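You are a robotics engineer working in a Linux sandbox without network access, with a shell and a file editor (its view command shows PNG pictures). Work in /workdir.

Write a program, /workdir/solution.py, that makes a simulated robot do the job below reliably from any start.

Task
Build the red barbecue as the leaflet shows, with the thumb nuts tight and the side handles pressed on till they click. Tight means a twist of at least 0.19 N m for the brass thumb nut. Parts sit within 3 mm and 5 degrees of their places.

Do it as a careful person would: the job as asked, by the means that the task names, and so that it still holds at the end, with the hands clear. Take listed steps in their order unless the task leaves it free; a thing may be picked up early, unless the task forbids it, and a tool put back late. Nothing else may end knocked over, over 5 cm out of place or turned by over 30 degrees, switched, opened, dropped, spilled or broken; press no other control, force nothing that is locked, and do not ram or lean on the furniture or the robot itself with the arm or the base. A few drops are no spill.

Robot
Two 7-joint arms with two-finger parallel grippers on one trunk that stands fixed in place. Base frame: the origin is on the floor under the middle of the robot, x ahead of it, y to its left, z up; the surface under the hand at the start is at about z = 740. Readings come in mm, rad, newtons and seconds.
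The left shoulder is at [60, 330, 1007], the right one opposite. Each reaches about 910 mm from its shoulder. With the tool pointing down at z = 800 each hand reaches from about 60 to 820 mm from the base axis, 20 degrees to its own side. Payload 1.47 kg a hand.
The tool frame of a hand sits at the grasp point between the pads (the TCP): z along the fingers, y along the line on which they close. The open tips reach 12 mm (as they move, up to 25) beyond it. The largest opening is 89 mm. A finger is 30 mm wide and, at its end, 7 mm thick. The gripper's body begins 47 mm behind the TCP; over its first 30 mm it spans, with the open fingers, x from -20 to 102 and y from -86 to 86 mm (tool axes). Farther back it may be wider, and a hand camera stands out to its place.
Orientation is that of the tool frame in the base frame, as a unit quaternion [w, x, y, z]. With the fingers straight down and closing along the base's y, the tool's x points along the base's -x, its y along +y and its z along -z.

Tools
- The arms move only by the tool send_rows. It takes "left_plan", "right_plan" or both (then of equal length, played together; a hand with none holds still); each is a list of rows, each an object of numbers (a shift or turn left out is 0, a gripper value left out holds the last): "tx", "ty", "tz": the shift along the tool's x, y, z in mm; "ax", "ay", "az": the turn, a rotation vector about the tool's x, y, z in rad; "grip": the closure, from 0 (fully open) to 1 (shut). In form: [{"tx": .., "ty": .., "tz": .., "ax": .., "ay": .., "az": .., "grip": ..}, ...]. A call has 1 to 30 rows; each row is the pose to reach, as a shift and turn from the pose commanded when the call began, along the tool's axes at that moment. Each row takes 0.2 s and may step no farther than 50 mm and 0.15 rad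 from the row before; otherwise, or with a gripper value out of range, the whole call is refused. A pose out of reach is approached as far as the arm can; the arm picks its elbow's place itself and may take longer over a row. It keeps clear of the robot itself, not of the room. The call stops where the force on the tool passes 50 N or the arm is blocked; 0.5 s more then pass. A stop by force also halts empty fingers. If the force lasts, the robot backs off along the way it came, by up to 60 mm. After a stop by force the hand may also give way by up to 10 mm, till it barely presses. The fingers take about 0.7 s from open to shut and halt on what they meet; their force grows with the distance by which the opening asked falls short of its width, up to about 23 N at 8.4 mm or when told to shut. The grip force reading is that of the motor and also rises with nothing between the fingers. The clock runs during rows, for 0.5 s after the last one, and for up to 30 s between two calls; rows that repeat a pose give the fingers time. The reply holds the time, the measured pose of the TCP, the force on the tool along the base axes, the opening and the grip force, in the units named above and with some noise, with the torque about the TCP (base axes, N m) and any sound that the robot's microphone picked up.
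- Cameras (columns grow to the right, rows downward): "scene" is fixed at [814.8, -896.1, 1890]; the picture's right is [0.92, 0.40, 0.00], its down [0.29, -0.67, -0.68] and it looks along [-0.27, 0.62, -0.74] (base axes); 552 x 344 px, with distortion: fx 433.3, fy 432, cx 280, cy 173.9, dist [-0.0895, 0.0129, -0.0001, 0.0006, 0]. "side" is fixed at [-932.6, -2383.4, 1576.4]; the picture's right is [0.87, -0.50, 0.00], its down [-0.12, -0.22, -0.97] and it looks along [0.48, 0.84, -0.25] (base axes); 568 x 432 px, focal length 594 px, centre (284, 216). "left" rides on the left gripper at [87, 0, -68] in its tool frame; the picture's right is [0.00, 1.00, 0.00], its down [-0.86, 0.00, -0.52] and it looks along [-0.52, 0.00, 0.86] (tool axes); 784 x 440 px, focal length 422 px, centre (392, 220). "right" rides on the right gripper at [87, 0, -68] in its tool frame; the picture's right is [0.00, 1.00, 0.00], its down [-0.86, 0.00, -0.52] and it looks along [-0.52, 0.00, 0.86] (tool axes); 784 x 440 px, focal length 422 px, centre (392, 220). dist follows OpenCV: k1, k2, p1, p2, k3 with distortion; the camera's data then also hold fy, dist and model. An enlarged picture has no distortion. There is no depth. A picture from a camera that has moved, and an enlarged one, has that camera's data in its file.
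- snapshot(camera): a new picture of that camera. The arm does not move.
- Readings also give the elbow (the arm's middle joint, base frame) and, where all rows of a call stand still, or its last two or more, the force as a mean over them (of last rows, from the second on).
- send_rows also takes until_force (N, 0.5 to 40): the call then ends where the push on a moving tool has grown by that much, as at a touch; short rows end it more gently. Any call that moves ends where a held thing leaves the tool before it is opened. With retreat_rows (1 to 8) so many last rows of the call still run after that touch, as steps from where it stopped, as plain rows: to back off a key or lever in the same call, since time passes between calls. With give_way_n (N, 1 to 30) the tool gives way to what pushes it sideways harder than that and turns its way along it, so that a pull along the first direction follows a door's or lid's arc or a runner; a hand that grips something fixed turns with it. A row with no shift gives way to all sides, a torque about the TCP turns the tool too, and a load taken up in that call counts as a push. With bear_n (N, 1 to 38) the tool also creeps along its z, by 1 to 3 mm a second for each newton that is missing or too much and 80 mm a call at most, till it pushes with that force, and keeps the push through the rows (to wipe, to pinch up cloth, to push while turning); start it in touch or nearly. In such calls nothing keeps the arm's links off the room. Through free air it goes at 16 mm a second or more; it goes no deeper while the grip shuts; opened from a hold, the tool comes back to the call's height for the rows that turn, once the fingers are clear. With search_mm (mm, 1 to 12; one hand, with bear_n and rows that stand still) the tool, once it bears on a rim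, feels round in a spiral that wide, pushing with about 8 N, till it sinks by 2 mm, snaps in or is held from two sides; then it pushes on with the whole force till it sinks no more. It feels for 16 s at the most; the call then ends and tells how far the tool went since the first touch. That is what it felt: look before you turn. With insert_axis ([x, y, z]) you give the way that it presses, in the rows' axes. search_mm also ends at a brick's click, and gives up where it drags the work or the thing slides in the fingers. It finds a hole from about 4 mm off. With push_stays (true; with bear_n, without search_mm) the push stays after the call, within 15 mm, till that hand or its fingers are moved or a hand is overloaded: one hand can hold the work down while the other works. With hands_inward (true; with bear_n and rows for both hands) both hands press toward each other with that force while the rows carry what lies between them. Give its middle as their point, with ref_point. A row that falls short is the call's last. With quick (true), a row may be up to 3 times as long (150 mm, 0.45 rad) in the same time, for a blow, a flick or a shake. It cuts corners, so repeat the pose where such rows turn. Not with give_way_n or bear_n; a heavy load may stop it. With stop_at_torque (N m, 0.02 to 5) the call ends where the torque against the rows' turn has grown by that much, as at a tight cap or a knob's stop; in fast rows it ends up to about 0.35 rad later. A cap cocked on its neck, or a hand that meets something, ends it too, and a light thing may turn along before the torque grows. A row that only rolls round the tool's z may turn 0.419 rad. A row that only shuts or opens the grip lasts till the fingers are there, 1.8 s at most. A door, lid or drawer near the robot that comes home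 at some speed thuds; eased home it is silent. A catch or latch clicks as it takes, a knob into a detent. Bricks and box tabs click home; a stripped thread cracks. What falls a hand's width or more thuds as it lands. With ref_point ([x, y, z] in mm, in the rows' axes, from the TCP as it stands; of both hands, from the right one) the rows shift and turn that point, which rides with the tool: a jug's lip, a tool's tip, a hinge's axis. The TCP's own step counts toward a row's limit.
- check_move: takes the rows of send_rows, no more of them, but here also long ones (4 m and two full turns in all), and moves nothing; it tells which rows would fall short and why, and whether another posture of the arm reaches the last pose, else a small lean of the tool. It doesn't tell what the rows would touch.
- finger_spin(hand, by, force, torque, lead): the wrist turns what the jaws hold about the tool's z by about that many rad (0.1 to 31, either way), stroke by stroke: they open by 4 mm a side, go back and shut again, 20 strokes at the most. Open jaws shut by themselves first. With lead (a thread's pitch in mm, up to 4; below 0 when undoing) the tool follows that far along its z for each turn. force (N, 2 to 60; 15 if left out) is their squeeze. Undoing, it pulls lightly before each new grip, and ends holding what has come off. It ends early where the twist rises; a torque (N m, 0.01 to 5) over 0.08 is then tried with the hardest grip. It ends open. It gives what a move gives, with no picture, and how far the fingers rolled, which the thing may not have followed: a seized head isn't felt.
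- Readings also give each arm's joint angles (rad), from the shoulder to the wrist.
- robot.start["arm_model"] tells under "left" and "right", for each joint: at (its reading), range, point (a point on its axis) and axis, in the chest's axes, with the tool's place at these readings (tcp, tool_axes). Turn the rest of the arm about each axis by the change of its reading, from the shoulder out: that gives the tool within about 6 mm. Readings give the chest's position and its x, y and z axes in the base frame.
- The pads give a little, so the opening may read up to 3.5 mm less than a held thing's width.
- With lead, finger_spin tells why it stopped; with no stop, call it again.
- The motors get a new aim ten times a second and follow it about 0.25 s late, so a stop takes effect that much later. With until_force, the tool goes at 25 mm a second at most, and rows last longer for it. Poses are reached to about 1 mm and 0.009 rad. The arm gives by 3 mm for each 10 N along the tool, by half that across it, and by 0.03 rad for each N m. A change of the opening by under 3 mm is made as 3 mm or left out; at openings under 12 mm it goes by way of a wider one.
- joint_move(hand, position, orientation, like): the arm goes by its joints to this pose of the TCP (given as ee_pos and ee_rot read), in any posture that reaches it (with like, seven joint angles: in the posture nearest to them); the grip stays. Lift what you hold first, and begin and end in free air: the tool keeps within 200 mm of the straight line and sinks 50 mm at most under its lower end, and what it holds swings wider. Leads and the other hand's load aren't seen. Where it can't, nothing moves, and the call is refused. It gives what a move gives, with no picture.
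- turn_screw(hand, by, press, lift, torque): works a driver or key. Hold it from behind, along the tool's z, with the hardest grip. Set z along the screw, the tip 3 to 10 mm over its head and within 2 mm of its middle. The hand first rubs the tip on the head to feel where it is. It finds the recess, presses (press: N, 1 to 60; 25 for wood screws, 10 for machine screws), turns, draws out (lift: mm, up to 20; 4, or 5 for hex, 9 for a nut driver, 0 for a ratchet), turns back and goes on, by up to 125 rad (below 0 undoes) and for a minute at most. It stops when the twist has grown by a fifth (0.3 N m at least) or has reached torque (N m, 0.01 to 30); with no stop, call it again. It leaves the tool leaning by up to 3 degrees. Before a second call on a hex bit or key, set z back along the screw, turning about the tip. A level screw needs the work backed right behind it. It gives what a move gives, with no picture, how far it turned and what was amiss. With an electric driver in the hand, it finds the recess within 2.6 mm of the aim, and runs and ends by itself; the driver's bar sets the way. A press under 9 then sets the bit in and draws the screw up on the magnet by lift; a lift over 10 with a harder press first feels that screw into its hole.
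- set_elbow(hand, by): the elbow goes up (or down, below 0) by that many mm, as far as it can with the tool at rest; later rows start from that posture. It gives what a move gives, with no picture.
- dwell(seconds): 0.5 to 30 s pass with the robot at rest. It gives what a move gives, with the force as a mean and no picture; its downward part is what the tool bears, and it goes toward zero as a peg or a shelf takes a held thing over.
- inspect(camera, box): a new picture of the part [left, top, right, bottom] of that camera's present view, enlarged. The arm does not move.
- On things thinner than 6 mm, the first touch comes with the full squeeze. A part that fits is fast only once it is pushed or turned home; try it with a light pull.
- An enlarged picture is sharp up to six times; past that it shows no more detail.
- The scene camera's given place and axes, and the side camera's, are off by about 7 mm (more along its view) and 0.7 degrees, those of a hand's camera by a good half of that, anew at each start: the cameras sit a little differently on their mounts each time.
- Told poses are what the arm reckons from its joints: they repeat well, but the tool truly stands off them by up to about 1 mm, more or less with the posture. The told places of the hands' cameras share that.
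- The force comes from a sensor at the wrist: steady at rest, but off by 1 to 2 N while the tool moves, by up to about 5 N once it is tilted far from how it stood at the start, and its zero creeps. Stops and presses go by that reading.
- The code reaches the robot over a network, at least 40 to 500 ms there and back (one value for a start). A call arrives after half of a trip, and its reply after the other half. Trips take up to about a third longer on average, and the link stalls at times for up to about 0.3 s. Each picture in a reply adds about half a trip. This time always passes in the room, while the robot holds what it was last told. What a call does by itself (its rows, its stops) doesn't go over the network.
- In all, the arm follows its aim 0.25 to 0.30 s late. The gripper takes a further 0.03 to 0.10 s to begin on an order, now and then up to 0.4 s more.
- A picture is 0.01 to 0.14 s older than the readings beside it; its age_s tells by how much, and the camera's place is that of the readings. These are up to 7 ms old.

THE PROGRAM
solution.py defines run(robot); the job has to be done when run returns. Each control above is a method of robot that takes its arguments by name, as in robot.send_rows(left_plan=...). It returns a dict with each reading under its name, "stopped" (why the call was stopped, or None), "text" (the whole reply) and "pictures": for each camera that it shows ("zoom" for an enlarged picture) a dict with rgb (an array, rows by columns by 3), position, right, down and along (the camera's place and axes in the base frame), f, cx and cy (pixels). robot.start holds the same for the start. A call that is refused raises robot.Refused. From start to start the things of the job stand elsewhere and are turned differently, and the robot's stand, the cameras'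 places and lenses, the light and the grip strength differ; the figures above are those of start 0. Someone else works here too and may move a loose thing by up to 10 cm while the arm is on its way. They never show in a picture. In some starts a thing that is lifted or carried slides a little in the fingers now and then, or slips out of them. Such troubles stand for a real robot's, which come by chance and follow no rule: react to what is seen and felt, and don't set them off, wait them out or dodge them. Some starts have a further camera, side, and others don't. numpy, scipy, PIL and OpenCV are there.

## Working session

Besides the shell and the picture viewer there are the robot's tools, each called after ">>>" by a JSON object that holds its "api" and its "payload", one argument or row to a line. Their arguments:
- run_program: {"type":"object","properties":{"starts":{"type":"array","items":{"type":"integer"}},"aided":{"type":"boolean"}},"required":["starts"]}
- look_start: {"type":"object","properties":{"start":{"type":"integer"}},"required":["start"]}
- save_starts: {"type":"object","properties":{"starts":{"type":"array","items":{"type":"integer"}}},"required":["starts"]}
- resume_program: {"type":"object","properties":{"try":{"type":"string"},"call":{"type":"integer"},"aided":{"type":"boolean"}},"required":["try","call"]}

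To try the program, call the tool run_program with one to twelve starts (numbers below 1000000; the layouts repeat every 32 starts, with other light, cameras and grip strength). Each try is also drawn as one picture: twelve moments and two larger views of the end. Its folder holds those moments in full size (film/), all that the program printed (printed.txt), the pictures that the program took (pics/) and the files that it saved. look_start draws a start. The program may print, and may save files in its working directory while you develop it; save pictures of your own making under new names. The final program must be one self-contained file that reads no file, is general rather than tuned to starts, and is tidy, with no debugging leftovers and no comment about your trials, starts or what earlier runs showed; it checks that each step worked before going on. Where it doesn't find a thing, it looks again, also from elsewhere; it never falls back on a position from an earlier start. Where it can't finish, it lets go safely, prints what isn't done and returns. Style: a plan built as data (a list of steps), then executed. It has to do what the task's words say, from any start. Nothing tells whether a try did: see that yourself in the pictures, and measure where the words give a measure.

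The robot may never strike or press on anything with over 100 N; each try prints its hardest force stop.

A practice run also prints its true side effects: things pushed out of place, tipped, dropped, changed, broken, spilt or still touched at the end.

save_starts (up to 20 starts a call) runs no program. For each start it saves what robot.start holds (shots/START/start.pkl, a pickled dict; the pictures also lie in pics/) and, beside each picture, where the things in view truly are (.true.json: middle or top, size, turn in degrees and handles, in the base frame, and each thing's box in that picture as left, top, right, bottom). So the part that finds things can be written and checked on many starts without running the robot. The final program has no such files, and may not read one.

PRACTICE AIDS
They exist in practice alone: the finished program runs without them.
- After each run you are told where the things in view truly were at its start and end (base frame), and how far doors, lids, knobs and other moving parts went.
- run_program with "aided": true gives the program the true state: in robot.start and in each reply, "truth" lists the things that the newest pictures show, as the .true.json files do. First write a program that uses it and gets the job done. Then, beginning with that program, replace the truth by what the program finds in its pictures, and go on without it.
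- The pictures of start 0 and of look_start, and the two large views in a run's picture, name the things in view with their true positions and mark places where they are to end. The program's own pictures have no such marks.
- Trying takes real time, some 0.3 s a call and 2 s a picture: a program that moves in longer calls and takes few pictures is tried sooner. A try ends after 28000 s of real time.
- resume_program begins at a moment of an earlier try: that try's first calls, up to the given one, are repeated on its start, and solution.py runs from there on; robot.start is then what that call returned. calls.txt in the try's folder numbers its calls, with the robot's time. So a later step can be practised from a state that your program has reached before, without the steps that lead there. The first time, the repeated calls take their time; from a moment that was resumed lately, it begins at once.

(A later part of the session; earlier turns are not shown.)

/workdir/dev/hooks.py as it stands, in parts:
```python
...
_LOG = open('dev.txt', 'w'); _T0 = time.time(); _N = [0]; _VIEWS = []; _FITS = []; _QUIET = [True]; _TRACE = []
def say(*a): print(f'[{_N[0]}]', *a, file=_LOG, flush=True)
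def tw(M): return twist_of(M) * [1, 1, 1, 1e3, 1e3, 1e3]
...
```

```bash
cd /workdir && sed -i "s/^def say(\*a): print(f'\[{_N\[0\]}\]', \*a, file=_LOG, flush=True)/import builtins\ndef say(*a): builtins.print(f'[{_N[0]}]', *a, file=_LOG, flush=True)/" dev/hooks.py && grep -n "def say" dev/hooks.py && cat src/10_geometry.py src/15_models.py
```

```text
8:def say(*a): builtins.print(f'[{_N[0]}]', *a, file=_LOG, flush=True)
"""Builds the red table barbecue in the order of its leaflet.

Units are mm, rad and N.  A pose is a 4 x 4 matrix.  The hand cameras are calibrated on the
firebox, parts are found by fitting solid models to the edges in the pictures, and each part is
measured in the hand over its place, set down by feel and measured again.
"""
import collections
import contextlib
import functools
import itertools
from dataclasses import dataclass, field

import cv2
import numpy as np
from numpy.linalg import inv as inverse
from scipy import ndimage
from scipy.optimize import least_squares
from scipy.spatial.distance import cdist
from scipy.spatial.transform import Rotation

TABLE_Z = 740.0
HANDS = ("left", "right")
OTHER = {"left": "right", "right": "left"}
SIDE = {"left": 1.0, "right": -1.0}
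UP = np.array([0.0, 0.0, 1.0])


# ---------------------------------------------------------------------------------------------
# Poses
# ---------------------------------------------------------------------------------------------

def pose(position=(0, 0, 0), turn=(0, 0, 0)):
    """The pose with this position and rotation vector."""
    matrix = np.eye(4)
    matrix[:3, :3] = cv2.Rodrigues(np.array(turn, float))[0]
    matrix[:3, 3] = position
    return matrix


def flat(x, y, z=0.0, yaw=0.0):
    """An upright pose."""
    return pose((x, y, z), (0, 0, yaw))


def carry(matrix, points):
    """Points of a frame, expressed in the frame that its pose is given in."""
    return np.asarray(points, float) @ matrix[:3, :3].T + matrix[:3, 3]


def raised(matrix, height):
    return pose((0, 0, height)) @ matrix


def turn_of(matrix):
    return Rotation.from_matrix(matrix[:3, :3]).as_rotvec()


def yaw_of(matrix):
    return np.arctan2(matrix[1, 0], matrix[0, 0])


def tilt_of(matrix):
    return np.arccos(np.clip(matrix[2, 2], -1, 1))


def apart(a, b):
    """Distance and angle between two poses."""
    step = inverse(a) @ b
    return np.linalg.norm(step[:3, 3]), np.linalg.norm(turn_of(step))


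def wrap(angle, period=2 * np.pi):
    return (angle + period / 2) % period - period / 2


def unit(vectors):
    return vectors / np.maximum(np.linalg.norm(vectors, axis=-1, keepdims=True), 1e-9)


# ---------------------------------------------------------------------------------------------
# Solid models
# ---------------------------------------------------------------------------------------------

def ring(radius, z, x=0.0, y=0.0, corners=24):
    angles = (np.arange(corners) + 0.5) * 2 * np.pi / corners
    radius /= np.cos(np.pi / corners / 1.4)
    return np.c_[x + radius * np.cos(angles), y + radius * np.sin(angles), np.full(corners, z)]


def rod(radius, low, high, x=0.0, y=0.0, top_radius=None):
    """An upright cylinder or cone.  Every solid is convex and given by its two end faces."""
    return np.array([ring(radius, low, x, y), ring(top_radius or radius, high, x, y)])


def prism(axis, outline, low, high):
    """A solid along an axis (0, 1, 2), its outline given in the two other coordinates."""
    return np.array([np.insert(np.array(outline, float), axis, end, axis=1) for end in (low, high)])


def block(x0, x1, y0, y1, z0, z1):
    return prism(2, [(x0, y0), (x1, y0), (x1, y1), (x0, y1)], z0, z1)


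def lying_rod(axis, radius, low, high, across, z):
    return prism(axis, ring(radius, 0, across, z)[:, :2], low, high)


def guide(axis, low, high, inner, outer, z0, z1, bevel, drop):
    """A wall whose upper edge is bevelled on the inner side."""
    top = inner + np.sign(outer - inner) * bevel
    return prism(axis, [(inner, z0), (outer, z0), (outer, z1), (top, z1), (inner, z1 - drop)], low, high)


def patch(x0, x1, y0, y1, z):
    return block(x0, x1, y0, y1, z, z)[0]


def mirrored(shapes, axis):
    flip = np.ones(3)
    flip[axis] = -1
    return list(shapes) + [shape * flip for shape in shapes]


def repeated(shapes, axis, offsets):
    return [shape + offset * np.eye(3)[axis] for offset in offsets for shape in shapes]


class Model:
    """Convex solids, with points along their edges and along the outlines (marks) on their upper faces.

    Details are solids that show but are too small to hide or to hit anything.
    """

    def __init__(self, solids, marks=(), spacing=1.5, details=()):
        self.solids, self.planes, edges = solids, [], []
        for a, b in (*solids, *details):
            middle = (a.mean(0) + b.mean(0)) / 2
            a_next, b_next = np.roll(a, -1, 0), np.roll(b, -1, 0)
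            normals = unit(np.vstack([np.cross(b_next - a, a_next - b), np.cross(a, a_next).sum(0),
                                      np.cross(b, b_next).sum(0)]))
            anchors = np.vstack([(a + a_next + b + b_next) / 4, a[0], b[0]])
            normals *= np.sign(((anchors - middle) * normals).sum(1))[:, None]
            self.planes.append(np.c_[normals, (normals * anchors).sum(1)])
            sides = normals[:-2]
            edges += [np.c_[a, b, sides, np.roll(sides, 1, 0)],
                      np.c_[a, a_next, sides, np.tile(normals[-2], (len(a), 1))],
                      np.c_[b, b_next, sides, np.tile(normals[-1], (len(a), 1))]]
        for mark in marks:
            edges.append(np.c_[mark, np.roll(mark, -1, 0), np.tile([0, 0, 1, 0, 0, 0], (len(mark), 1))])
        self.planes = self.planes[:len(solids)]
        self.corners = np.vstack([solid.reshape(-1, 3) for solid in solids])
        self.bounds = np.array([(s.min((0, 1)), s.max((0, 1))) for s in solids])
        self.low, self.high = self.corners.min(0), self.corners.max(0)
        edges = np.vstack(edges)
        counts = (np.linalg.norm(edges[:, 3:6] - edges[:, :3], axis=1) / spacing + 0.937).astype(int)
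        share = np.concatenate([(np.arange(n) + 0.5) / max(n, 1) for n in counts])[:, None]
        edges = np.repeat(edges, counts, axis=0)
        self.points = edges[:, :3] * (1 - share) + edges[:, 3:6] * share
        self.tangents = unit(edges[:, 3:6] - edges[:, :3])
        self.normals = edges[:, 6:].reshape(-1, 2, 3)
        self.sharp = (self.normals[:, 0] * self.normals[:, 1]).sum(1) < 0.9
        probes = np.vstack([self.corners, self.points])
        self.probes = probes[np.unique((probes / 3).round(), axis=0, return_index=True)[1]]

    def outline(self, eye):
        """Which edge points are creases or silhouettes as seen from this point."""
        facing = np.einsum("nij,nj->ni", self.normals, eye - self.points) > 0
        return np.where(self.sharp, facing.any(1), facing[:, 0] != facing[:, 1])

    def hides(self, points, eye, margin=-0.05):
        """Which points lie behind or in a solid, grown by the margin, as seen from this point."""
        points = np.ascontiguousarray(points.T)
        rays = eye[:, None] - points
        rays[np.abs(rays) < 1e-6] = 1e-6

        def crossed(low, high):
            a, b = ((side.T[..., None] - points[:, None]) / rays[:, None] for side in (low - abs(margin), high + abs(margin)))
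            return np.minimum(a, b).max(0).clip(0) <= np.maximum(a, b).min(0)

        hidden = np.zeros(points.shape[1], bool)
        if crossed(self.low[None], self.high[None]).any():
            for planes, near in zip(self.planes, crossed(self.bounds[:, 0], self.bounds[:, 1])):
                if near.any():
                    slope = planes[:, :3] @ rays[:, near]
                    slope[np.abs(slope) < 1e-9] = 1e-9
                    reach = (planes[:, 3:] + margin - planes[:, :3] @ points[:, near]) / slope
                    hidden[near] |= np.where(slope < 0, reach, 0).max(0).clip(0) < np.where(slope > 0, reach, 1).min(0)
        return hidden

    def distance(self, points, enough):
        """About how far the nearest point is from a solid, if nearer than enough; below 0 inside."""
        points = np.ascontiguousarray(points.T)
        points = points[:, ((points > self.low[:, None] - enough) & (points < self.high[:, None] + enough)).all(0)]
        if points.size:
            near = ((self.bounds[:, 0] < points.max(1) + enough) & (self.bounds[:, 1] > points.min(1) - enough)).all(1)
            for planes in itertools.compress(self.planes, near):
                enough = min(enough, (planes[:, :3] @ points - planes[:, 3:]).max(0).min())
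        return enough


@dataclass(eq=False)
class Thing:
    """A model at a pose."""
    model: Model
    pose: np.ndarray

    def at(self, new_pose):
        return Thing(self.model, new_pose)

    def middle(self):
        return carry(self.pose, (self.model.low + self.model.high) / 2)

    def radius(self):
        return np.linalg.norm(self.model.high - self.model.low) / 2

    def probes(self):
        return carry(self.pose, self.model.probes)

    def distance(self, points, enough):
        """How near these points come, if nearer than enough."""
        return self.model.distance(carry(inverse(self.pose), points), enough)


def clearance(thing, others, enough):
    """The smallest gap between the thing and the others, if smaller than enough."""
    probes = thing.probes()
    for other in others:
        if np.linalg.norm(thing.middle() - other.middle()) < thing.radius() + other.radius() + enough:
            enough = min(other.distance(probes, enough), thing.distance(other.probes(), enough))
    return enough


# ---------------------------------------------------------------------------------------------
# The barbecue, the things around it and the gripper
# ---------------------------------------------------------------------------------------------

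BAYS = (118.0, 0.0, -118.0)
STUD_X, STUD_TOP, BURNER_SEAT, TAB = 82.6, 67.0, 56.0, 3.0
NUT_HEIGHT, NUT_COLLAR, NUT_HEAD = 16.0, 4.7, 10.3


def firebox_model():
    """x runs from the knobs to the back; the origin is on the table under the middle of the body."""
    bevel = (3.0, 4.5)
    end = [block(127, 130.5, -177, 177, 46, 102), block(117.9, 130.5, -175.2, 175.2, 102, 104.8),
           *repeated([guide(1, -20, 20, 126.2, 130.2, 104.8, 113.2, *bevel)], 1, BAYS),
           *repeated([prism(0, [(-1.9, 104.8), (1.9, 104.8), (1.9, 108), (0.6, 112), (-0.6, 112), (-1.9, 108)],
                            117.9, 130.5)], 1, (-59, 59)),
           *mirrored([guide(0, 100, 130.5, 175.2, 180.2, 104.8, 113.2, *bevel)], 1),
           *repeated(mirrored([block(102, 127, 18.1, 34.1, 77.5, 81), guide(0, 102, 127, 28, 34.1, 81, 90.2, *bevel),
                               guide(1, 18.1, 28, 114, 127, 81, 90.2, *bevel)], 1), 1, BAYS)]
    bay = [block(STUD_X - 12.7, STUD_X + 12.7, -12.7, 12.7, 46, BURNER_SEAT), *peg(3, BURNER_SEAT, STUD_TOP, STUD_X, 0),
           block(-91.8, -82, -10.1, 10.1, 46, BURNER_SEAT), lying_rod(0, 3.8, -127, -112, 0, 65.5),
           *mirrored([guide(0, -91.8, -82, 10.1, 17, 46, 72.2, *bevel)], 1)]
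    side = [block(-130.5, 130.5, 177, 180.2, 46, 104.8), block(6.3, 17.7, 19.3, 98.7, 46, 59.5),
            *repeated(peg(2.8, 59.5, 68.7, 12, 0), 1, (29, 89)), block(-49.5, 49.5, 180.2, 221.6, 76, 79),
            *repeated(peg(4, 79, 90.2, 0, 209), 0, (-35, 35)), rod(11.1, 71.4, 105, 112, 192)]
    body = [block(-130.5, 130.5, -180.2, 180.2, 42, 46), block(-158.6, -130.5, -178.8, 178.8, 38, 98)]
    marks = mirrored([ring(7.8, 105, 112, 192)], 1) + [ring(radius, 71.3, -102, -212) for radius in (23.4, 27.8)]
    return Model(body + mirrored(end, 0) + repeated(bay, 1, BAYS) + mirrored(side, 1), marks, 2.0)


def peg(radius, low, high, x, y):
    return [rod(radius, low, high - 1.2, x, y), rod(radius, high - 1.2, high, x, y, radius - 1.2)]


def fingertip(opening):
    """How far the fingertips reach beyond the grasp point."""
    return 24.9 - 0.00256 * (opening - 18) ** 2


@functools.cache
def gripper_model(opening, whole):
    """The fingers and their body in the tool frame; if whole, also the camera and the wrist."""
    tip, half = fingertip(opening), opening / 2
    elbow_y, elbow_z = np.interp(opening, (0, 27, 53, 89), (49, 61, 71, 82)), -42 - 0.29 * opening
    finger = [block(-15, 15, half, half + 6.5, tip - 42, tip), block(-15, 15, half, half + 12.5, tip - 44, tip - 11),
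              prism(0, [(half, tip - 40), (half + 15, tip - 40), (elbow_y + 5, elbow_z + 4), (elbow_y + 5, elbow_z - 12),
                        (half, elbow_z - 12)], -19, 19)]
    solids = mirrored(finger, 1) + [block(-35, 35, -49, 49, -150, -45)]
    if whole:
        solids += [block(-58, -35, -35, 35, -116, -80), block(35, 106, -45, 45, -110, -58), rod(52, -300, -150)]
    return Model(solids, spacing=6.0)


FIREBOX = firebox_model()
KNOBS = Model([*repeated([lying_rod(0, 17, -180, -158.6, 0, 68)], 1, BAYS), lying_rod(1, 7, 178.8, 208, -144, 66),
               rod(28, 66, 71.3, -102, -212), *mirrored(mirrored([rod(12, 0, 42, 105, 155)], 0), 1)], spacing=6.0)
TABLE = Model([block(-375, 375, -600, 600, -30, 0)], spacing=30.0)
WALL_AND_SHELF = Model([block(378, 480, -700, 700, 0, 900), block(-800, 380, 620, 700, 0, 900)], spacing=40.0)
LEAFLET = Model([prism(1, [(0, 1), (166, 300), (168, 299), (2, 0)], -210, 210), block(2, 194, -210, 210, 0, 1)],
                spacing=4.0)
BOARD = Model([block(-120, 120, -50, 50, 0, 14), *repeated([rod(2.4, 14, 22, -39, 25)], 0, (-56, 0, 56))], spacing=2.0)
BOARD_HOLES = (flat(90, 25, 4), flat(90, -25, 4))
PEDESTAL = Model([rod(72, 0, 330)], spacing=15.0)


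@dataclass(eq=False)
class Kind:
    """A kind of part.  Its origin is on its underside, its x along its length."""
    name: str
    count: int
    model: Model
    tone: str
    turns: int          # in how many directions it looks the same; 0 if it is round
    width: float        # between the fingers
    sides: tuple        # the heights between which the fingers may hold it
    holds: tuple        # where along its length they may, the best place first
    lead: float         # how far it goes down from the first touch to its seat
    seen_at: float = 0  # the height at which it shows best from above, if not its middle


def burner_model():
    def section(x, half):
        return prism(0, half + [(-y, z) for y, z in half[::-1]], x, x)[0]

    neck = np.array([section(-14.8, [(13.9, 0), (14, 2.7), (13.9, TAB)]), section(-32.1, [(5, 1.5), (9.3, 9.4), (5, 17.7)])])
    ports = repeated(mirrored([block(-41.9, -40.1, 5.8, 7.6, 14, 16.7)], 1), 0, -6 * np.arange(18))
    return Model([block(-14.8, 15, -14, 14, 0, TAB), neck, lying_rod(0, 9.1, -157, -32.1, 0, 9.4),
                  lying_rod(0, 9.6, -186, -157, 0, 9.4)], [ring(3.5, TAB), patch(-181, -163, -3, 3, 19.4)], 1.3, ports)


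BURNER = Kind("burner", 3, burner_model(), "steel", 1, 18.0, (2, 18), (-70, -95, -55), 17.0)
NUT = Kind("thumb nut", 3, Model([rod(2.9, -0.1, 0), rod(7.7, 0, NUT_COLLAR), rod(12, NUT_COLLAR, NUT_HEIGHT)],
                                 [ring(2.9, NUT_HEIGHT)], 0.8), "brass", 0, 24.0, (6, NUT_HEIGHT), (0,), 9.0, 18.0)
CHANNEL = Kind("flame channel", 2, Model([block(-45, 45, -6.5, 6.5, 0, 14)], repeated([ring(3.2, 14)], 0, (-30, 30)), 1.0),
               "steel", 2, 13.0, (3, 14), (0, -15, 15, -30, 30), 10.0)
TENT = Kind("heat tent", 3, Model([prism(0, [(-27, 0), (27, 0), (27, 8.6), (0, 20), (-27, 8.6)], -113, 113)], spacing=2.0),
            "black", 2, 54.0, (1.5, 8.6), (0, -15, 15), 10.0)
GRATE = Kind("grate", 3, Model(mirrored([block(118.5, 125, -56, 56, 0, 13)], 0) + repeated(
    [block(-118.5, 118.5, -3, 3, 0, 13)], 1, np.arange(-2, 3) * 26.5), spacing=2.0), "black", 2, 59.0, (2, 13), (0,), 9.0)
HANDLE = Kind("side handle", 2, Model([block(-56, 56, -11, 11, 0, 13), prism(0, [
    (-12.2, 14), (12.2, 14), (12.2, 19.8), (11.3, 21.9), (9.2, 22.8), (-9.2, 22.8), (-11.3, 21.9), (-12.2, 19.8)], -57.4, 57.4)]),
    "black", 2, 24.4, (10, 20), (0, -20, 20, -40, 40), 12.0)
CUP = Kind("grease cup", 1, Model([rod(19, 0, 3, top_radius=22), rod(22, 3, 24), rod(25.5, 24, 26), rod(22, 26, 42)],
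                                  [ring(21, 42)], 1.0),
           "steel", 0, 44.0, (28, 42), (0,), 24.0)
POST = Kind("rack post", 2, Model([rod(4.5, 0, 1.5, top_radius=6), rod(6, 1.5, 108), rod(3.6, 108, 121.5),
                                   rod(3.6, 121.5, 124, top_radius=1.6)], spacing=1.0),
            "steel", 0, 12.0, (68, 108), (0,), 31.0, 116.0)
RACK = Kind("warming rack", 1, Model(
    mirrored([rod(9.4, 0, 16, 192), block(179, 183.4, -28, 28, 0, 16)], 0)
    + [lying_rod(0, 2, -179, 179, 13 * index, 14) for index in range(-2, 3)], mirrored([ring(4.2, 16, 192)], 0)),
    "steel", 2, 56.0, (5, 16), (0,), 17.0, 13.0)
KINDS = (NUT, GRATE, TENT, RACK, BURNER, HANDLE, CUP, CHANNEL, POST)
```

```bash
cd /workdir && cat src/20_vision.py src/25_finding.py
```

```text
# ---------------------------------------------------------------------------------------------
# Fitting models to pictures
# ---------------------------------------------------------------------------------------------

class Sight:
    """What a hand camera sees from a pose in the base frame."""

    def __init__(self, camera, grippers=()):
        self.camera, self.grippers = camera, list(grippers)
        self.size, self.focal, self.centre = np.array([784, 440]), 422.0, np.array([391.5, 219.5])

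    def pixels(self, points):
        local = carry(inverse(self.camera), points)
        return local[..., :2] / np.maximum(local[..., 2:], 1.0) * self.focal + self.centre

    def scale(self, points):
        """Pixels to the mm at the distance of these points."""
        return self.focal / max(np.median(carry(inverse(self.camera), points)[..., 2]), 30.0)

    def shows(self, points, blockers):
        pixels = self.pixels(points)
        shown = (pixels > 2).all(1) & (pixels < self.size - 3).all(1)
        for blocker, margin in [(gripper, 2.0) for gripper in self.grippers] + [(thing, -0.3) for thing in blockers]:
            if not shown.any():
                break
            back = inverse(blocker.pose)
            shown[shown] = ~blocker.model.hides(carry(back, points[shown]), carry(back, self.camera[:3, 3]), margin)
        return shown

    def motion(self, points, tangents, frame):
        """Each edge point's pixel, its edge's normal, and how it moves along that with the frame."""
        pixels, local = self.pixels(points), carry(inverse(self.camera), points)
        across = unit(self.pixels(points + 0.1 * tangents) - pixels)[:, ::-1] * (-1, 1)
        push = np.c_[across, -(across * local[:, :2]).sum(1) / local[:, 2]] * self.focal / local[:, 2:]
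        push = push @ (frame[:3, :3].T @ self.camera[:3, :3]).T
        return pixels, across, np.c_[push, np.cross(carry(inverse(frame), points), push)]


class View(Sight):
    """A picture of a hand camera."""

    def __init__(self, picture, hand, mount, grippers):
        axes = np.array([picture[name] for name in ("right", "down", "along")]).T
        self.told = pose(picture["position"], Rotation.from_matrix(axes).as_rotvec())
        super().__init__(self.told @ mount, grippers)
        self.rgb, self.hand, self.mount, self.images = picture["rgb"], hand, mount, {}
        self.before = None      # an earlier view from the same place; what that shows too is background
        self.size = np.array(self.rgb.shape[1::-1])
        self.focal, self.centre = picture["f"], np.array([picture["cx"], picture["cy"]]) - 0.5

    def colours(self, blur):
        """The logarithm of the colours, blurred by about so many pixels."""
        return log_colours(self, 0.6 * 2 ** max(0, round(np.log2(blur / 0.6))))

    def grain(self):
        """The step between neighbouring pixels that is no more than noise."""
        image = self.colours(0.6)[::4]
        return 0.012 + 1.5 * np.median(np.linalg.norm(image[:, 1:] - image[:, :-1], axis=2))


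@functools.lru_cache(12)
def log_colours(view, blur):
    return np.log(cv2.GaussianBlur(view.rgb.astype(np.float32), (0, 0), blur) + 20)


def edge_directions(image, blur, grain):
    """The direction of the edges at each pixel, as a vector of twice its angle."""
    right, down = (np.atleast_3d(cv2.Sobel(image, -1, *order, scale=blur / 8)) for order in ((1, 0), (0, 1)))
    across, along, both = (right * right).sum(2), (down * down).sum(2), (right * down).sum(2)
    directions = np.dstack([along - across, -2 * both]) / (across + along + (1.5 * grain) ** 2)[..., None]
    return cv2.GaussianBlur(directions.astype(np.float32), (0, 0), blur / 2)


def sample(image, pixels, border=cv2.BORDER_REPLICATE):
    pixels = pixels.clip(-9, 9999).astype(np.float32)
    return cv2.remap(image, pixels[..., 0], pixels[..., 1], cv2.INTER_LINEAR, borderMode=border)


def visible_edges(thing, view, blockers, most=900):
    """Points and tangents, in the base frame, of the thing's edges that the view shows."""
    model = thing.model
    eye = carry(inverse(thing.pose), view.camera[:3, 3])
    foreshortening = np.linalg.norm(np.cross(model.tangents, unit(eye - model.points)), axis=1)
    chosen = np.flatnonzero(model.outline(eye) & (np.arange(len(model.points)) * 0.618 % 1 < 1.1 * foreshortening))
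    chosen = chosen[view.shows(carry(thing.pose, model.points[chosen]), [])]
    chosen = chosen[::len(chosen) // (2 * most) + 1]
    chosen = chosen[view.shows(carry(thing.pose, model.points[chosen]), blockers)]
    chosen = chosen[~model.hides(model.points[chosen], eye)]
    return carry(thing.pose, model.points[chosen]), model.tangents[chosen] @ thing.pose[:3, :3].T


class Edges:
    """What a picture shows across a model's edges, and how these would move with the model."""

    def __init__(self, view, points, tangents, reach, frame):
        scale = view.scale(points)
        self.reach, self.blur = max(reach * scale, 0.9), max(0.25 * scale, 0.5)
        pixels, self.across, self.jacobian = view.motion(points, tangents, frame)
        along = self.across[:, ::-1] * (1, -1)
        step = max(0.5, self.reach / 8)
        offsets = np.arange(-2 * self.reach - 3 * step, 2 * self.reach + 3.1 * step, step)
        spots = self.across[:, None] * offsets[:, None] + along[:, None] * max(1.5, 0.4 * scale) * np.c_[-1:2][..., None, None]

        def steps_in(picture, pixels):
            profile = sum(sample(picture.colours(max(step, 0.12 * scale)), pixels[:, None] + line) for line in spots) / 3
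            return profile[:, 2:] - profile[:, :-2]

        steps = steps_in(view, pixels)
        rise = np.linalg.norm(steps, axis=2)
        if view.before:
            same = view.before.pixels(carry(view.told @ view.mount @ inverse(view.camera), points))
            rise = np.minimum(rise, np.linalg.norm(steps - steps_in(view.before, same), axis=2))
        before, middle, after = rise[:, :-2], rise[:, 1:-1], rise[:, 2:]
        peak = (middle > before) & (middle >= after)
        self.offsets = offsets[2:-2] + step * peak * 0.5 * (after - before) / (np.abs(2 * middle - before - after) + 1e-6)
        faint = view.grain + 0.25 * middle.max(1, keepdims=True)
        self.strength = peak * middle ** 3 / (middle ** 3 + faint ** 3)

    def pull(self, shift):
        """Where each point is drawn to, and how surely, once the model has shifted so."""
        weights = self.strength * np.exp(-0.5 * ((self.offsets - (self.jacobian @ shift)[:, None]) / self.reach) ** 2)
        total = weights.sum(1)
        return (weights * self.offsets).sum(1) / (total + 1e-9), total / (total + 0.3) / (8 * self.blur ** 2)

    def match(self, shift):
        misses = (self.offsets - (self.jacobian @ shift)[:, None]) / (1.8 * self.blur)
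        return (self.strength * np.exp(-0.5 * misses ** 2)).max(1)


@dataclass
class Fit:
    pose: np.ndarray
    match: float = 0.0      # the share of the edges that the pictures show where they should
    weakest: float = 0.0    # that of the edges that fix it along its length or across it, whichever is less
    information: np.ndarray = None

    def merit(self):
        return 0.7 * self.match + 0.3 * self.weakest

    def convinces(self):
        return self.match > 0.38 and self.weakest > 0.25


def fit(thing, views, blockers, spread, reaches, frame=None):
    """Moves the thing until its edges lie on those of the pictures.

    spread tells how far it is likely to shift and turn along the axes of the frame, reaches how
    many mm from its edges the pictures are searched in each round.
    """
    frame = thing.pose if frame is None else frame
    prior = np.diag(np.maximum(spread, 1e-6) ** -2.0)
    local, total, result = inverse(frame) @ thing.pose, np.zeros(6), Fit(thing.pose)
    for reach in reaches:
        seen = [(view, *visible_edges(thing.at(result.pose), view, blockers)) for view in views]
        views = [view for view, points, _ in seen if len(points)]
        edges = [Edges(view, points, tangents, reach, frame @ pose(total[:3]))
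                 for view, points, tangents in seen if len(points) > 5]
        if not edges:
            return Fit(thing.pose)
        shift = np.zeros(6)
        for _ in range(6):
            information, drawn = np.zeros((6, 6)), -prior @ total
            for edge in edges:
                target, weight = edge.pull(shift)
                information += edge.jacobian.T @ (edge.jacobian * weight[:, None])
                drawn += edge.jacobian.T @ (weight * target)
            shift = np.linalg.solve(information + prior, drawn)
        total += shift
        matches = np.concatenate([edge.match(shift) for edge in edges])
        shares = (unit(np.vstack([edge.jacobian[:, :3] for edge in edges])) @ local[:3, :2]) ** 2
        result = Fit(frame @ pose(total[:3], total[3:]) @ local, matches.mean(),
                     ((matches @ shares + 2 * matches.mean()) / (shares.sum(0) + 2)).min(), information)
    return result


def grid(*axes):
    """All points of a grid, given (half range, step) or 0 for each axis."""
    ticks = [np.arange(-round(axis[0] / axis[1]), round(axis[0] / axis[1]) + 1) * axis[1] if axis else [0.0]
             for axis in axes]
    return np.stack(np.meshgrid(*ticks, indexing="ij"), axis=-1)


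def scan(thing, views, blockers, shifts, step, frame=None, count=3):
    """The poses on a grid of shifts, step mm apart, where the thing's edges agree best with the pictures."""
    frame = thing.pose if frame is None else frame
    moves = shifts.reshape(-1, 6)
    turns = frame[:3, :3] @ Rotation.from_rotvec(moves[:, 3:]).as_matrix()
    places = carry(frame, moves[:, :3])
    scores = np.zeros(len(moves))
    for view in views:
        points, tangents = visible_edges(thing, view, blockers)
        if len(points) > 5:
            blur = max(step * view.scale(points) * 0.7, 1.2)
            directions = edge_directions(view.colours(blur / 2), blur, view.grain)
            ends = carry(inverse(frame), np.stack([points, points + 0.5 * tangents])[:, ::len(points) // 250 + 1])
            for first in range(0, len(moves), 500):
                part = slice(first, first + 500)
                pixels = view.pixels(ends[:, None] @ turns[part].transpose(0, 2, 1) + places[part, None])
                right, down = unit(pixels[1] - pixels[0]).transpose(2, 0, 1)
                found = sample(directions, pixels[0], cv2.BORDER_CONSTANT)
                agreement = found[..., 0] * (right ** 2 - down ** 2) + found[..., 1] * 2 * right * down
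                scores[part] += agreement.mean(1) * len(points)
    scores = scores.reshape(shifts.shape[:-1])
    peaks = np.flatnonzero(scores == ndimage.maximum_filter(scores, 3))
    best = peaks[np.argsort(-scores.flat[peaks])[:count]]
    return [frame @ pose(moves[index, :3], moves[index, 3:]) @ inverse(frame) @ thing.pose for index in best]


def best_fit(thing, poses, views, blockers, spread, reaches, frame=None):
    fits = [fit(thing.at(start), views, blockers, spread, reaches, frame) for start in poses]
    return max(fits, key=Fit.merit, default=Fit(thing.pose))


def locate(thing, views, blockers, spread, bounds, frame):
    """The fit of a thing that is likely off by no more than the spread, but may be anywhere within the bounds."""
    near = fit(thing, views, blockers, spread, (1.5, 0.8, 0.4), frame)
    if min(near.match, near.weakest + 0.1) > 0.62:
        return near
    steps = np.repeat([2.0, 2.5 / thing.radius()], 3)
    poses = scan(thing, views, blockers, grid(*zip(bounds, steps)), 2.0, frame, count=4)
    far = best_fit(thing, poses, views, blockers, np.maximum(spread, np.divide(bounds, 2)), (2, 1.2, 0.8, 0.4), frame)
    return far if far.merit() > near.merit() + 0.05 else near


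ARM_ERROR = np.array([0.4, 0.4, 0.4, 0.001, 0.001, 0.001])
MOUNT_ERROR = np.array([4.0, 4.0, 6.0, 0.008, 0.008, 0.008])


def twist_of(matrix):
    return np.r_[matrix[:3, 3], turn_of(matrix)]


def calibrate(firebox, views, mounts, rough):
    """Finds the firebox's pose and the cameras' mounts that agree best with the views; tells how many agree."""
    sightings = []
    for view in views:
        if len(visible_edges(firebox, view, [])[0]) < 300:
            continue
        if rough:
            poses = scan(firebox, [view], [], grid((20, 2.5), (20, 2.5), (15, 5), 0, 0, 0), 2.5, view.camera)
            seen = best_fit(firebox, poses, [view], [], 2 * MOUNT_ERROR, (3, 1.5, 1), view.camera)
        else:
            seen = fit(firebox, [view], [], 3 * ARM_ERROR, (1.5, 0.7), view.camera)
        if seen.match > 0.4:
            doubt = np.linalg.inv(seen.information + 1e-6 * np.eye(6)) + np.diag(ARM_ERROR ** 2)
            sightings.append((view, inverse(view.camera) @ seen.pose, np.linalg.cholesky(np.linalg.inv(doubt)).T))

    def unpack(values):
        return (firebox.pose @ pose(values[:3], values[3:6]),
                {hand: pose(part[:3], part[3:]) for hand, part in zip(HANDS, values[6:].reshape(2, 6))})

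    def errors(values):
        place, tried = unpack(values)
        standing = [(place[2, 3] - TABLE_Z) / 0.2, place[2, 0] / 3e-4, place[2, 1] / 3e-4]
        return np.concatenate([standing, values[6:] / np.tile(MOUNT_ERROR, 2)] + [
            root @ twist_of(inverse(view.told @ tried[view.hand]) @ place @ inverse(seen))
            for view, seen, root in sightings])

    start = np.r_[np.zeros(6), twist_of(mounts["left"]), twist_of(mounts["right"])]
    solution = least_squares(errors, start, loss="soft_l1", f_scale=2.0, x_scale=np.tile(MOUNT_ERROR, 3))
    firebox.pose, found = unpack(solution.x)
    mounts.update(found)
    for view in views:
        view.camera = view.told @ mounts[view.hand]
    return {hand: sum(view.hand == hand for view, _, _ in sightings) for hand in HANDS}


# ---------------------------------------------------------------------------------------------
# Finding things by their colours
# ---------------------------------------------------------------------------------------------

def silhouette(view, things, grow=0):
    """The pixels that these things cover."""
    mask = np.zeros(view.size[::-1], np.uint8)
    for thing in things:
        key = (id(thing.model), (inverse(view.camera) @ thing.pose).round(3).tobytes())
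        if key not in view.images:
            solids = [carry(thing.pose, solid.reshape(-1, 3)) for solid in thing.model.solids]
            view.images[key] = [cv2.convexHull(view.pixels(corners).clip(-3e4, 3e4).round().astype(np.int32))
                                for corners in solids if carry(inverse(view.camera), corners)[:, 2].max() > 5]
        for outline in view.images[key]:
            cv2.fillConvexPoly(mask, outline, 1)
    return cv2.dilate(mask, np.ones((2 * grow + 1,) * 2, np.uint8)) > 0


def tones(view, table, covers):
    """How far each pixel is grey, dark and brass, compared with the wood of the table."""
    if "tones" not in view.images:
        red, green, blue = np.log(cv2.GaussianBlur(view.rgb.astype(np.float32), (0, 0), 1.0) + 6).transpose(2, 0, 1)
        cool, yellow, light = blue - red, green - (red + blue) / 2, (red + green + blue) / 3
        bare = silhouette(view, [table]) & ~silhouette(view, [*view.grippers, *covers], 4)
        if bare.sum() < 2000:
            bare[:] = True
        counts, steps = np.histogram(cool[bare], np.arange(-1.2, 0.5, 0.02))
        counts = ndimage.gaussian_filter1d(counts.astype(float), 1.5)
        warmest = np.flatnonzero((counts == ndimage.maximum_filter1d(counts, 7)) & (counts > 0.4 * counts.max()))[0]
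        wood = np.float32(bare & (np.abs(cool - steps[warmest] - 0.04) < 0.1))

        def above_wood(channel):
            usual = np.median(channel[wood > 0])
            return channel - usual - cv2.blur((channel - usual) * wood, (90, 90)) / (cv2.blur(wood, (90, 90)) + 0.05)

        cool, yellow, light = above_wood(cool), above_wood(yellow), light - np.median(light[wood > 0])
        shares = np.dstack([(cool - 0.06) / 0.09, (-light - 0.45) / 0.3, (yellow - 0.07) / 0.06])
        view.images["tones"] = np.uint8(255 * shares.clip(0, 1))
    return view.images["tones"] / np.float32(255)


class Chart:
    """A map of one level, into which the views are merged."""

    def __init__(self, height, centre, half, cell=2.0):
        self.cell, self.corner = cell, np.asarray(centre[:2]) - half
        xs, ys = (self.corner[axis] + np.arange(0, 2 * half[axis], cell) for axis in (0, 1))
        self.points = np.dstack(np.broadcast_arrays(xs[:, None], ys, height))

    def flattened(self, view, image):
        return sample(image.astype(np.float32), view.pixels(self.points), cv2.BORDER_CONSTANT)

    def merged(self, views, covers, layer):
        """The mean of each view's layer where nothing covers it, steep views counting most; else 0."""
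        total, seen = 0.0, 0.01
        for view in views:
            rays = view.camera[:3, 3] - self.points
            free = cv2.erode(self.flattened(view, ~silhouette(view, [*view.grippers, *covers], 2)), None)
            weight = free * (rays[..., 2] ** 2 / (rays * rays).sum(2)) ** 3
            total, seen = total + layer(view) * weight, seen + weight
        return np.float32(total / seen)

    def tone(self, views, table, covers, tone):
        """1 where the level has the tone, -1 where it is bare."""
        def layer(view):
            grey, dark, brass = self.flattened(view, tones(view, table, covers)).transpose(2, 0, 1)
            wood = (1 - grey) * (1 - brass)
            return {"steel": grey * (1 - 0.7 * dark) - wood, "black": grey * dark - wood, "brass": 2 * brass,
                    "wood": wood - grey}[tone]
        return self.merged(views, covers, layer)

    def edges(self, views, covers):
        """The direction of the level's edges, as two maps of a vector of twice their angle."""
        return self.merged(views, covers, lambda view: edge_directions(
            self.flattened(view, view.colours(0.6)), 1.5, view.grain).transpose(2, 0, 1))

    def stencil(self, model, yaw, band):
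        """How far each cell round the model's middle is from the model, seen from above."""
        middle = (model.low + model.high) / 2
        radius = int((np.linalg.norm((model.high - middle)[:2]) + band + 4) / self.cell) + 1
        outside = np.ones((2 * radius + 1,) * 2, np.uint8)
        for solid in model.solids:
            corners = carry(flat(0, 0, 0, yaw), solid.reshape(-1, 3) - middle)[:, 1::-1] / self.cell + radius
            cv2.fillConvexPoly(outside, cv2.convexHull((corners * 16).astype(np.int32)), 0, shift=4)
        return cv2.distanceTransform(outside, cv2.DIST_L2, 3) * self.cell

    def best_places(self, model, yaws, score, least, count):
        """The best scores, and the poses on the table that have them; score gives a map for each yaw."""
        peaks = [np.zeros((0, 4))]
        for turn, yaw in enumerate(yaws):
            scores = score(yaw)
            cells = np.argwhere((scores == cv2.dilate(scores, np.ones((7, 7)))) & (scores > least))
            peaks.append(np.c_[scores[tuple(cells.T)], np.full(len(cells), turn), cells])
        peaks, places = np.vstack(peaks), []
        peaks = peaks[np.argsort(-peaks[:, 0])]
        for rank, (value, turn, *cell) in enumerate(peaks):
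            beaten = (np.abs(wrap(peaks[:rank, 1] - turn, len(yaws))) < 3) & (np.abs(peaks[:rank, 2:] - cell) < 4).all(1)
            if not beaten.any():
                middle = flat(*(self.corner + np.array(cell) * self.cell), TABLE_Z, yaws[int(turn)])
                places.append((value, middle @ flat(*-(model.low + model.high)[:2] / 2)))
            if len(places) == count:
                break
        return places

    def places_by_tone(self, model, yaws, tone, band, count):
        """Where the model has the tone and the band round it doesn't."""
        def score(yaw):
            gap = self.stencil(model, yaw, band)
            within, around = (correlate(tone, zone / zone.sum()) for zone in (gap == 0, (gap > 3) & (gap <= 3 + band)))
            return np.minimum(within - around, 4 * within + 0.5) / 2
        return self.best_places(model, yaws, score, 0.25, count)

    def places_by_outline(self, model, yaws, edges, count):
        """Where the model's outline runs along edges."""
        def score(yaw):
            outline = edge_directions(np.float32(self.stencil(model, yaw, 6) == 0)[..., None], 1.5, 0.1)
            return sum(correlate(edges[axis], outline[..., axis]) for axis in (0, 1)) / np.hypot(*outline.T).sum()
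        return self.best_places(model, yaws, score, 0.1, count)


def correlate(chart, stencil):
    return cv2.filter2D(chart, -1, np.float32(stencil), borderType=cv2.BORDER_CONSTANT)


def brass_spot(views, table, covers, guess, reach):
    """The middle of the space round the guess that is brass in all views."""
    points = guess + grid((reach, 2), (reach, 2), (reach, 2)).reshape(-1, 3)
    points = points[points[:, 2] > TABLE_Z]
    score = np.zeros(len(points))
    for view in views:
        if view.shows(guess[None], covers)[0]:
            brass = cv2.GaussianBlur(tones(view, table, covers)[..., 2], (0, 0), 4 * view.scale(guess))
            score += sample(brass, view.pixels(points)[None], cv2.BORDER_CONSTANT)[0]
    return points[score >= 0.9 * score.max()].mean(0)


def on_table(thing, place):
    """The place, raised or lowered until the thing touches the table."""
    return raised(place, TABLE_Z - carry(place, thing.model.corners)[:, 2].min())


def settled(thing):
    """The thing's pose; if that nearly stands on the table, the one that does."""
    standing = flat(*thing.pose[:2, 3], TABLE_Z, yaw_of(thing.pose))
    return standing if tilt_of(thing.pose) < 0.04 and abs(thing.pose[2, 3] - TABLE_Z) < 4 else thing.pose


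ON_TABLE = np.array([5.0, 5.0, 0.5, 0.004, 0.004, 0.08])


def find_lying(kind, count, views, table, covers, centre, half):
    """The poses of up to so many parts of this kind that rest on the table, the surest first."""
    model = kind.model
    chart = Chart(TABLE_Z + (kind.seen_at or 0.6 * model.high[2]), centre, half)
    length = model.high[0] - model.low[0]
    yaws = np.arange(0, 2 * np.pi / kind.turns, np.pi / max(24, length // 6)) if kind.turns else [0.0]
    places = chart.places_by_tone(model, yaws, chart.tone(views, table, covers, kind.tone), 6, 3 * count + 3)
    places = [(score, place) for score, place in places
              if (np.abs(carry(inverse(table.pose), Thing(model, place).middle())[:2]) < TABLE.high[:2]).all()]
    if kind is NUT:
        return [raised(flat(*spot[:2]), spot[2] - NUT_HEAD) for spot in
                (brass_spot(views, table, covers, carry(place, (0, 0, 18)), 20) for _, place in places[:count])]
    spread = ON_TABLE * (1, 1, 1, 1, 1, kind.turns > 0)
    fits = [(score, fit(Thing(model, place), views, covers, spread, (4, 2, 1))) for score, place in places]
    found = []
    for score, result in sorted(fits, key=lambda pair: -pair[0] * pair[1].match ** 2):
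        thing = Thing(model, result.pose)
        if result.match > 0.35 and score * result.match > 0.2 and clearance(thing, found, 1.0) >= 1.0:
            found.append(thing)
    return [settled(thing) for thing in found[:count]]


def find_board(views, covers, centre, half):
    """The fit of the board that the posts stand in."""
    chart = Chart(TABLE_Z + 14, centre, half)
    places = chart.places_by_outline(BOARD, np.arange(60) * np.pi / 60, chart.edges(views, covers), 6)
    stand = Model(BOARD.solids + [carry(hole, solid) for hole in BOARD_HOLES for solid in POST.model.solids])
    poses = [place @ turn for _, place in places for turn in (np.eye(4), HALF_TURN)]
    return best_fit(Thing(stand, np.eye(4)), poses, views, covers, ON_TABLE, (3, 1.5))


def fit_nut(centre, views, blockers):
    """The fit of a nut that rests in any attitude with its head at about this point."""
    def tried(head, sway=0.25):
        nut = Thing(NUT.model, head @ flat(0, 0, -NUT_HEAD))
        starts = [nut.pose] + scan(nut, views, [], grid((8, 2), (8, 2), (12, 2), 0, 0, 0), 2.0, pose(centre), 1)
        return best_fit(nut, starts, views, blockers, (3, 3, 3, sway, sway, sway), (2.5, 1.5, 0.8, 0.4), head)

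    level = tried(pose(centre), 0.002)
    best = max((tried(flat(*centre, heading) @ pose(turn=(0, tilt, 0))) for tilt in (0.6, 1.57)
                for heading in np.arange(8) * np.pi / 4), key=Fit.merit)
    best = best if abs(np.sin(tilt_of(best.pose))) > 0.2 and best.match > level.match + 0.02 else level
    overturned = tried(best.pose @ pose((0, 0, NUT_HEAD), (np.pi, 0, 0)), 0.002 if best is level else 0.25)
    collar_shows = tilt_of(overturned.pose) > 2 and overturned.match > 0.87 * best.match
    return overturned if collar_shows or overturned.match > best.match else best
```

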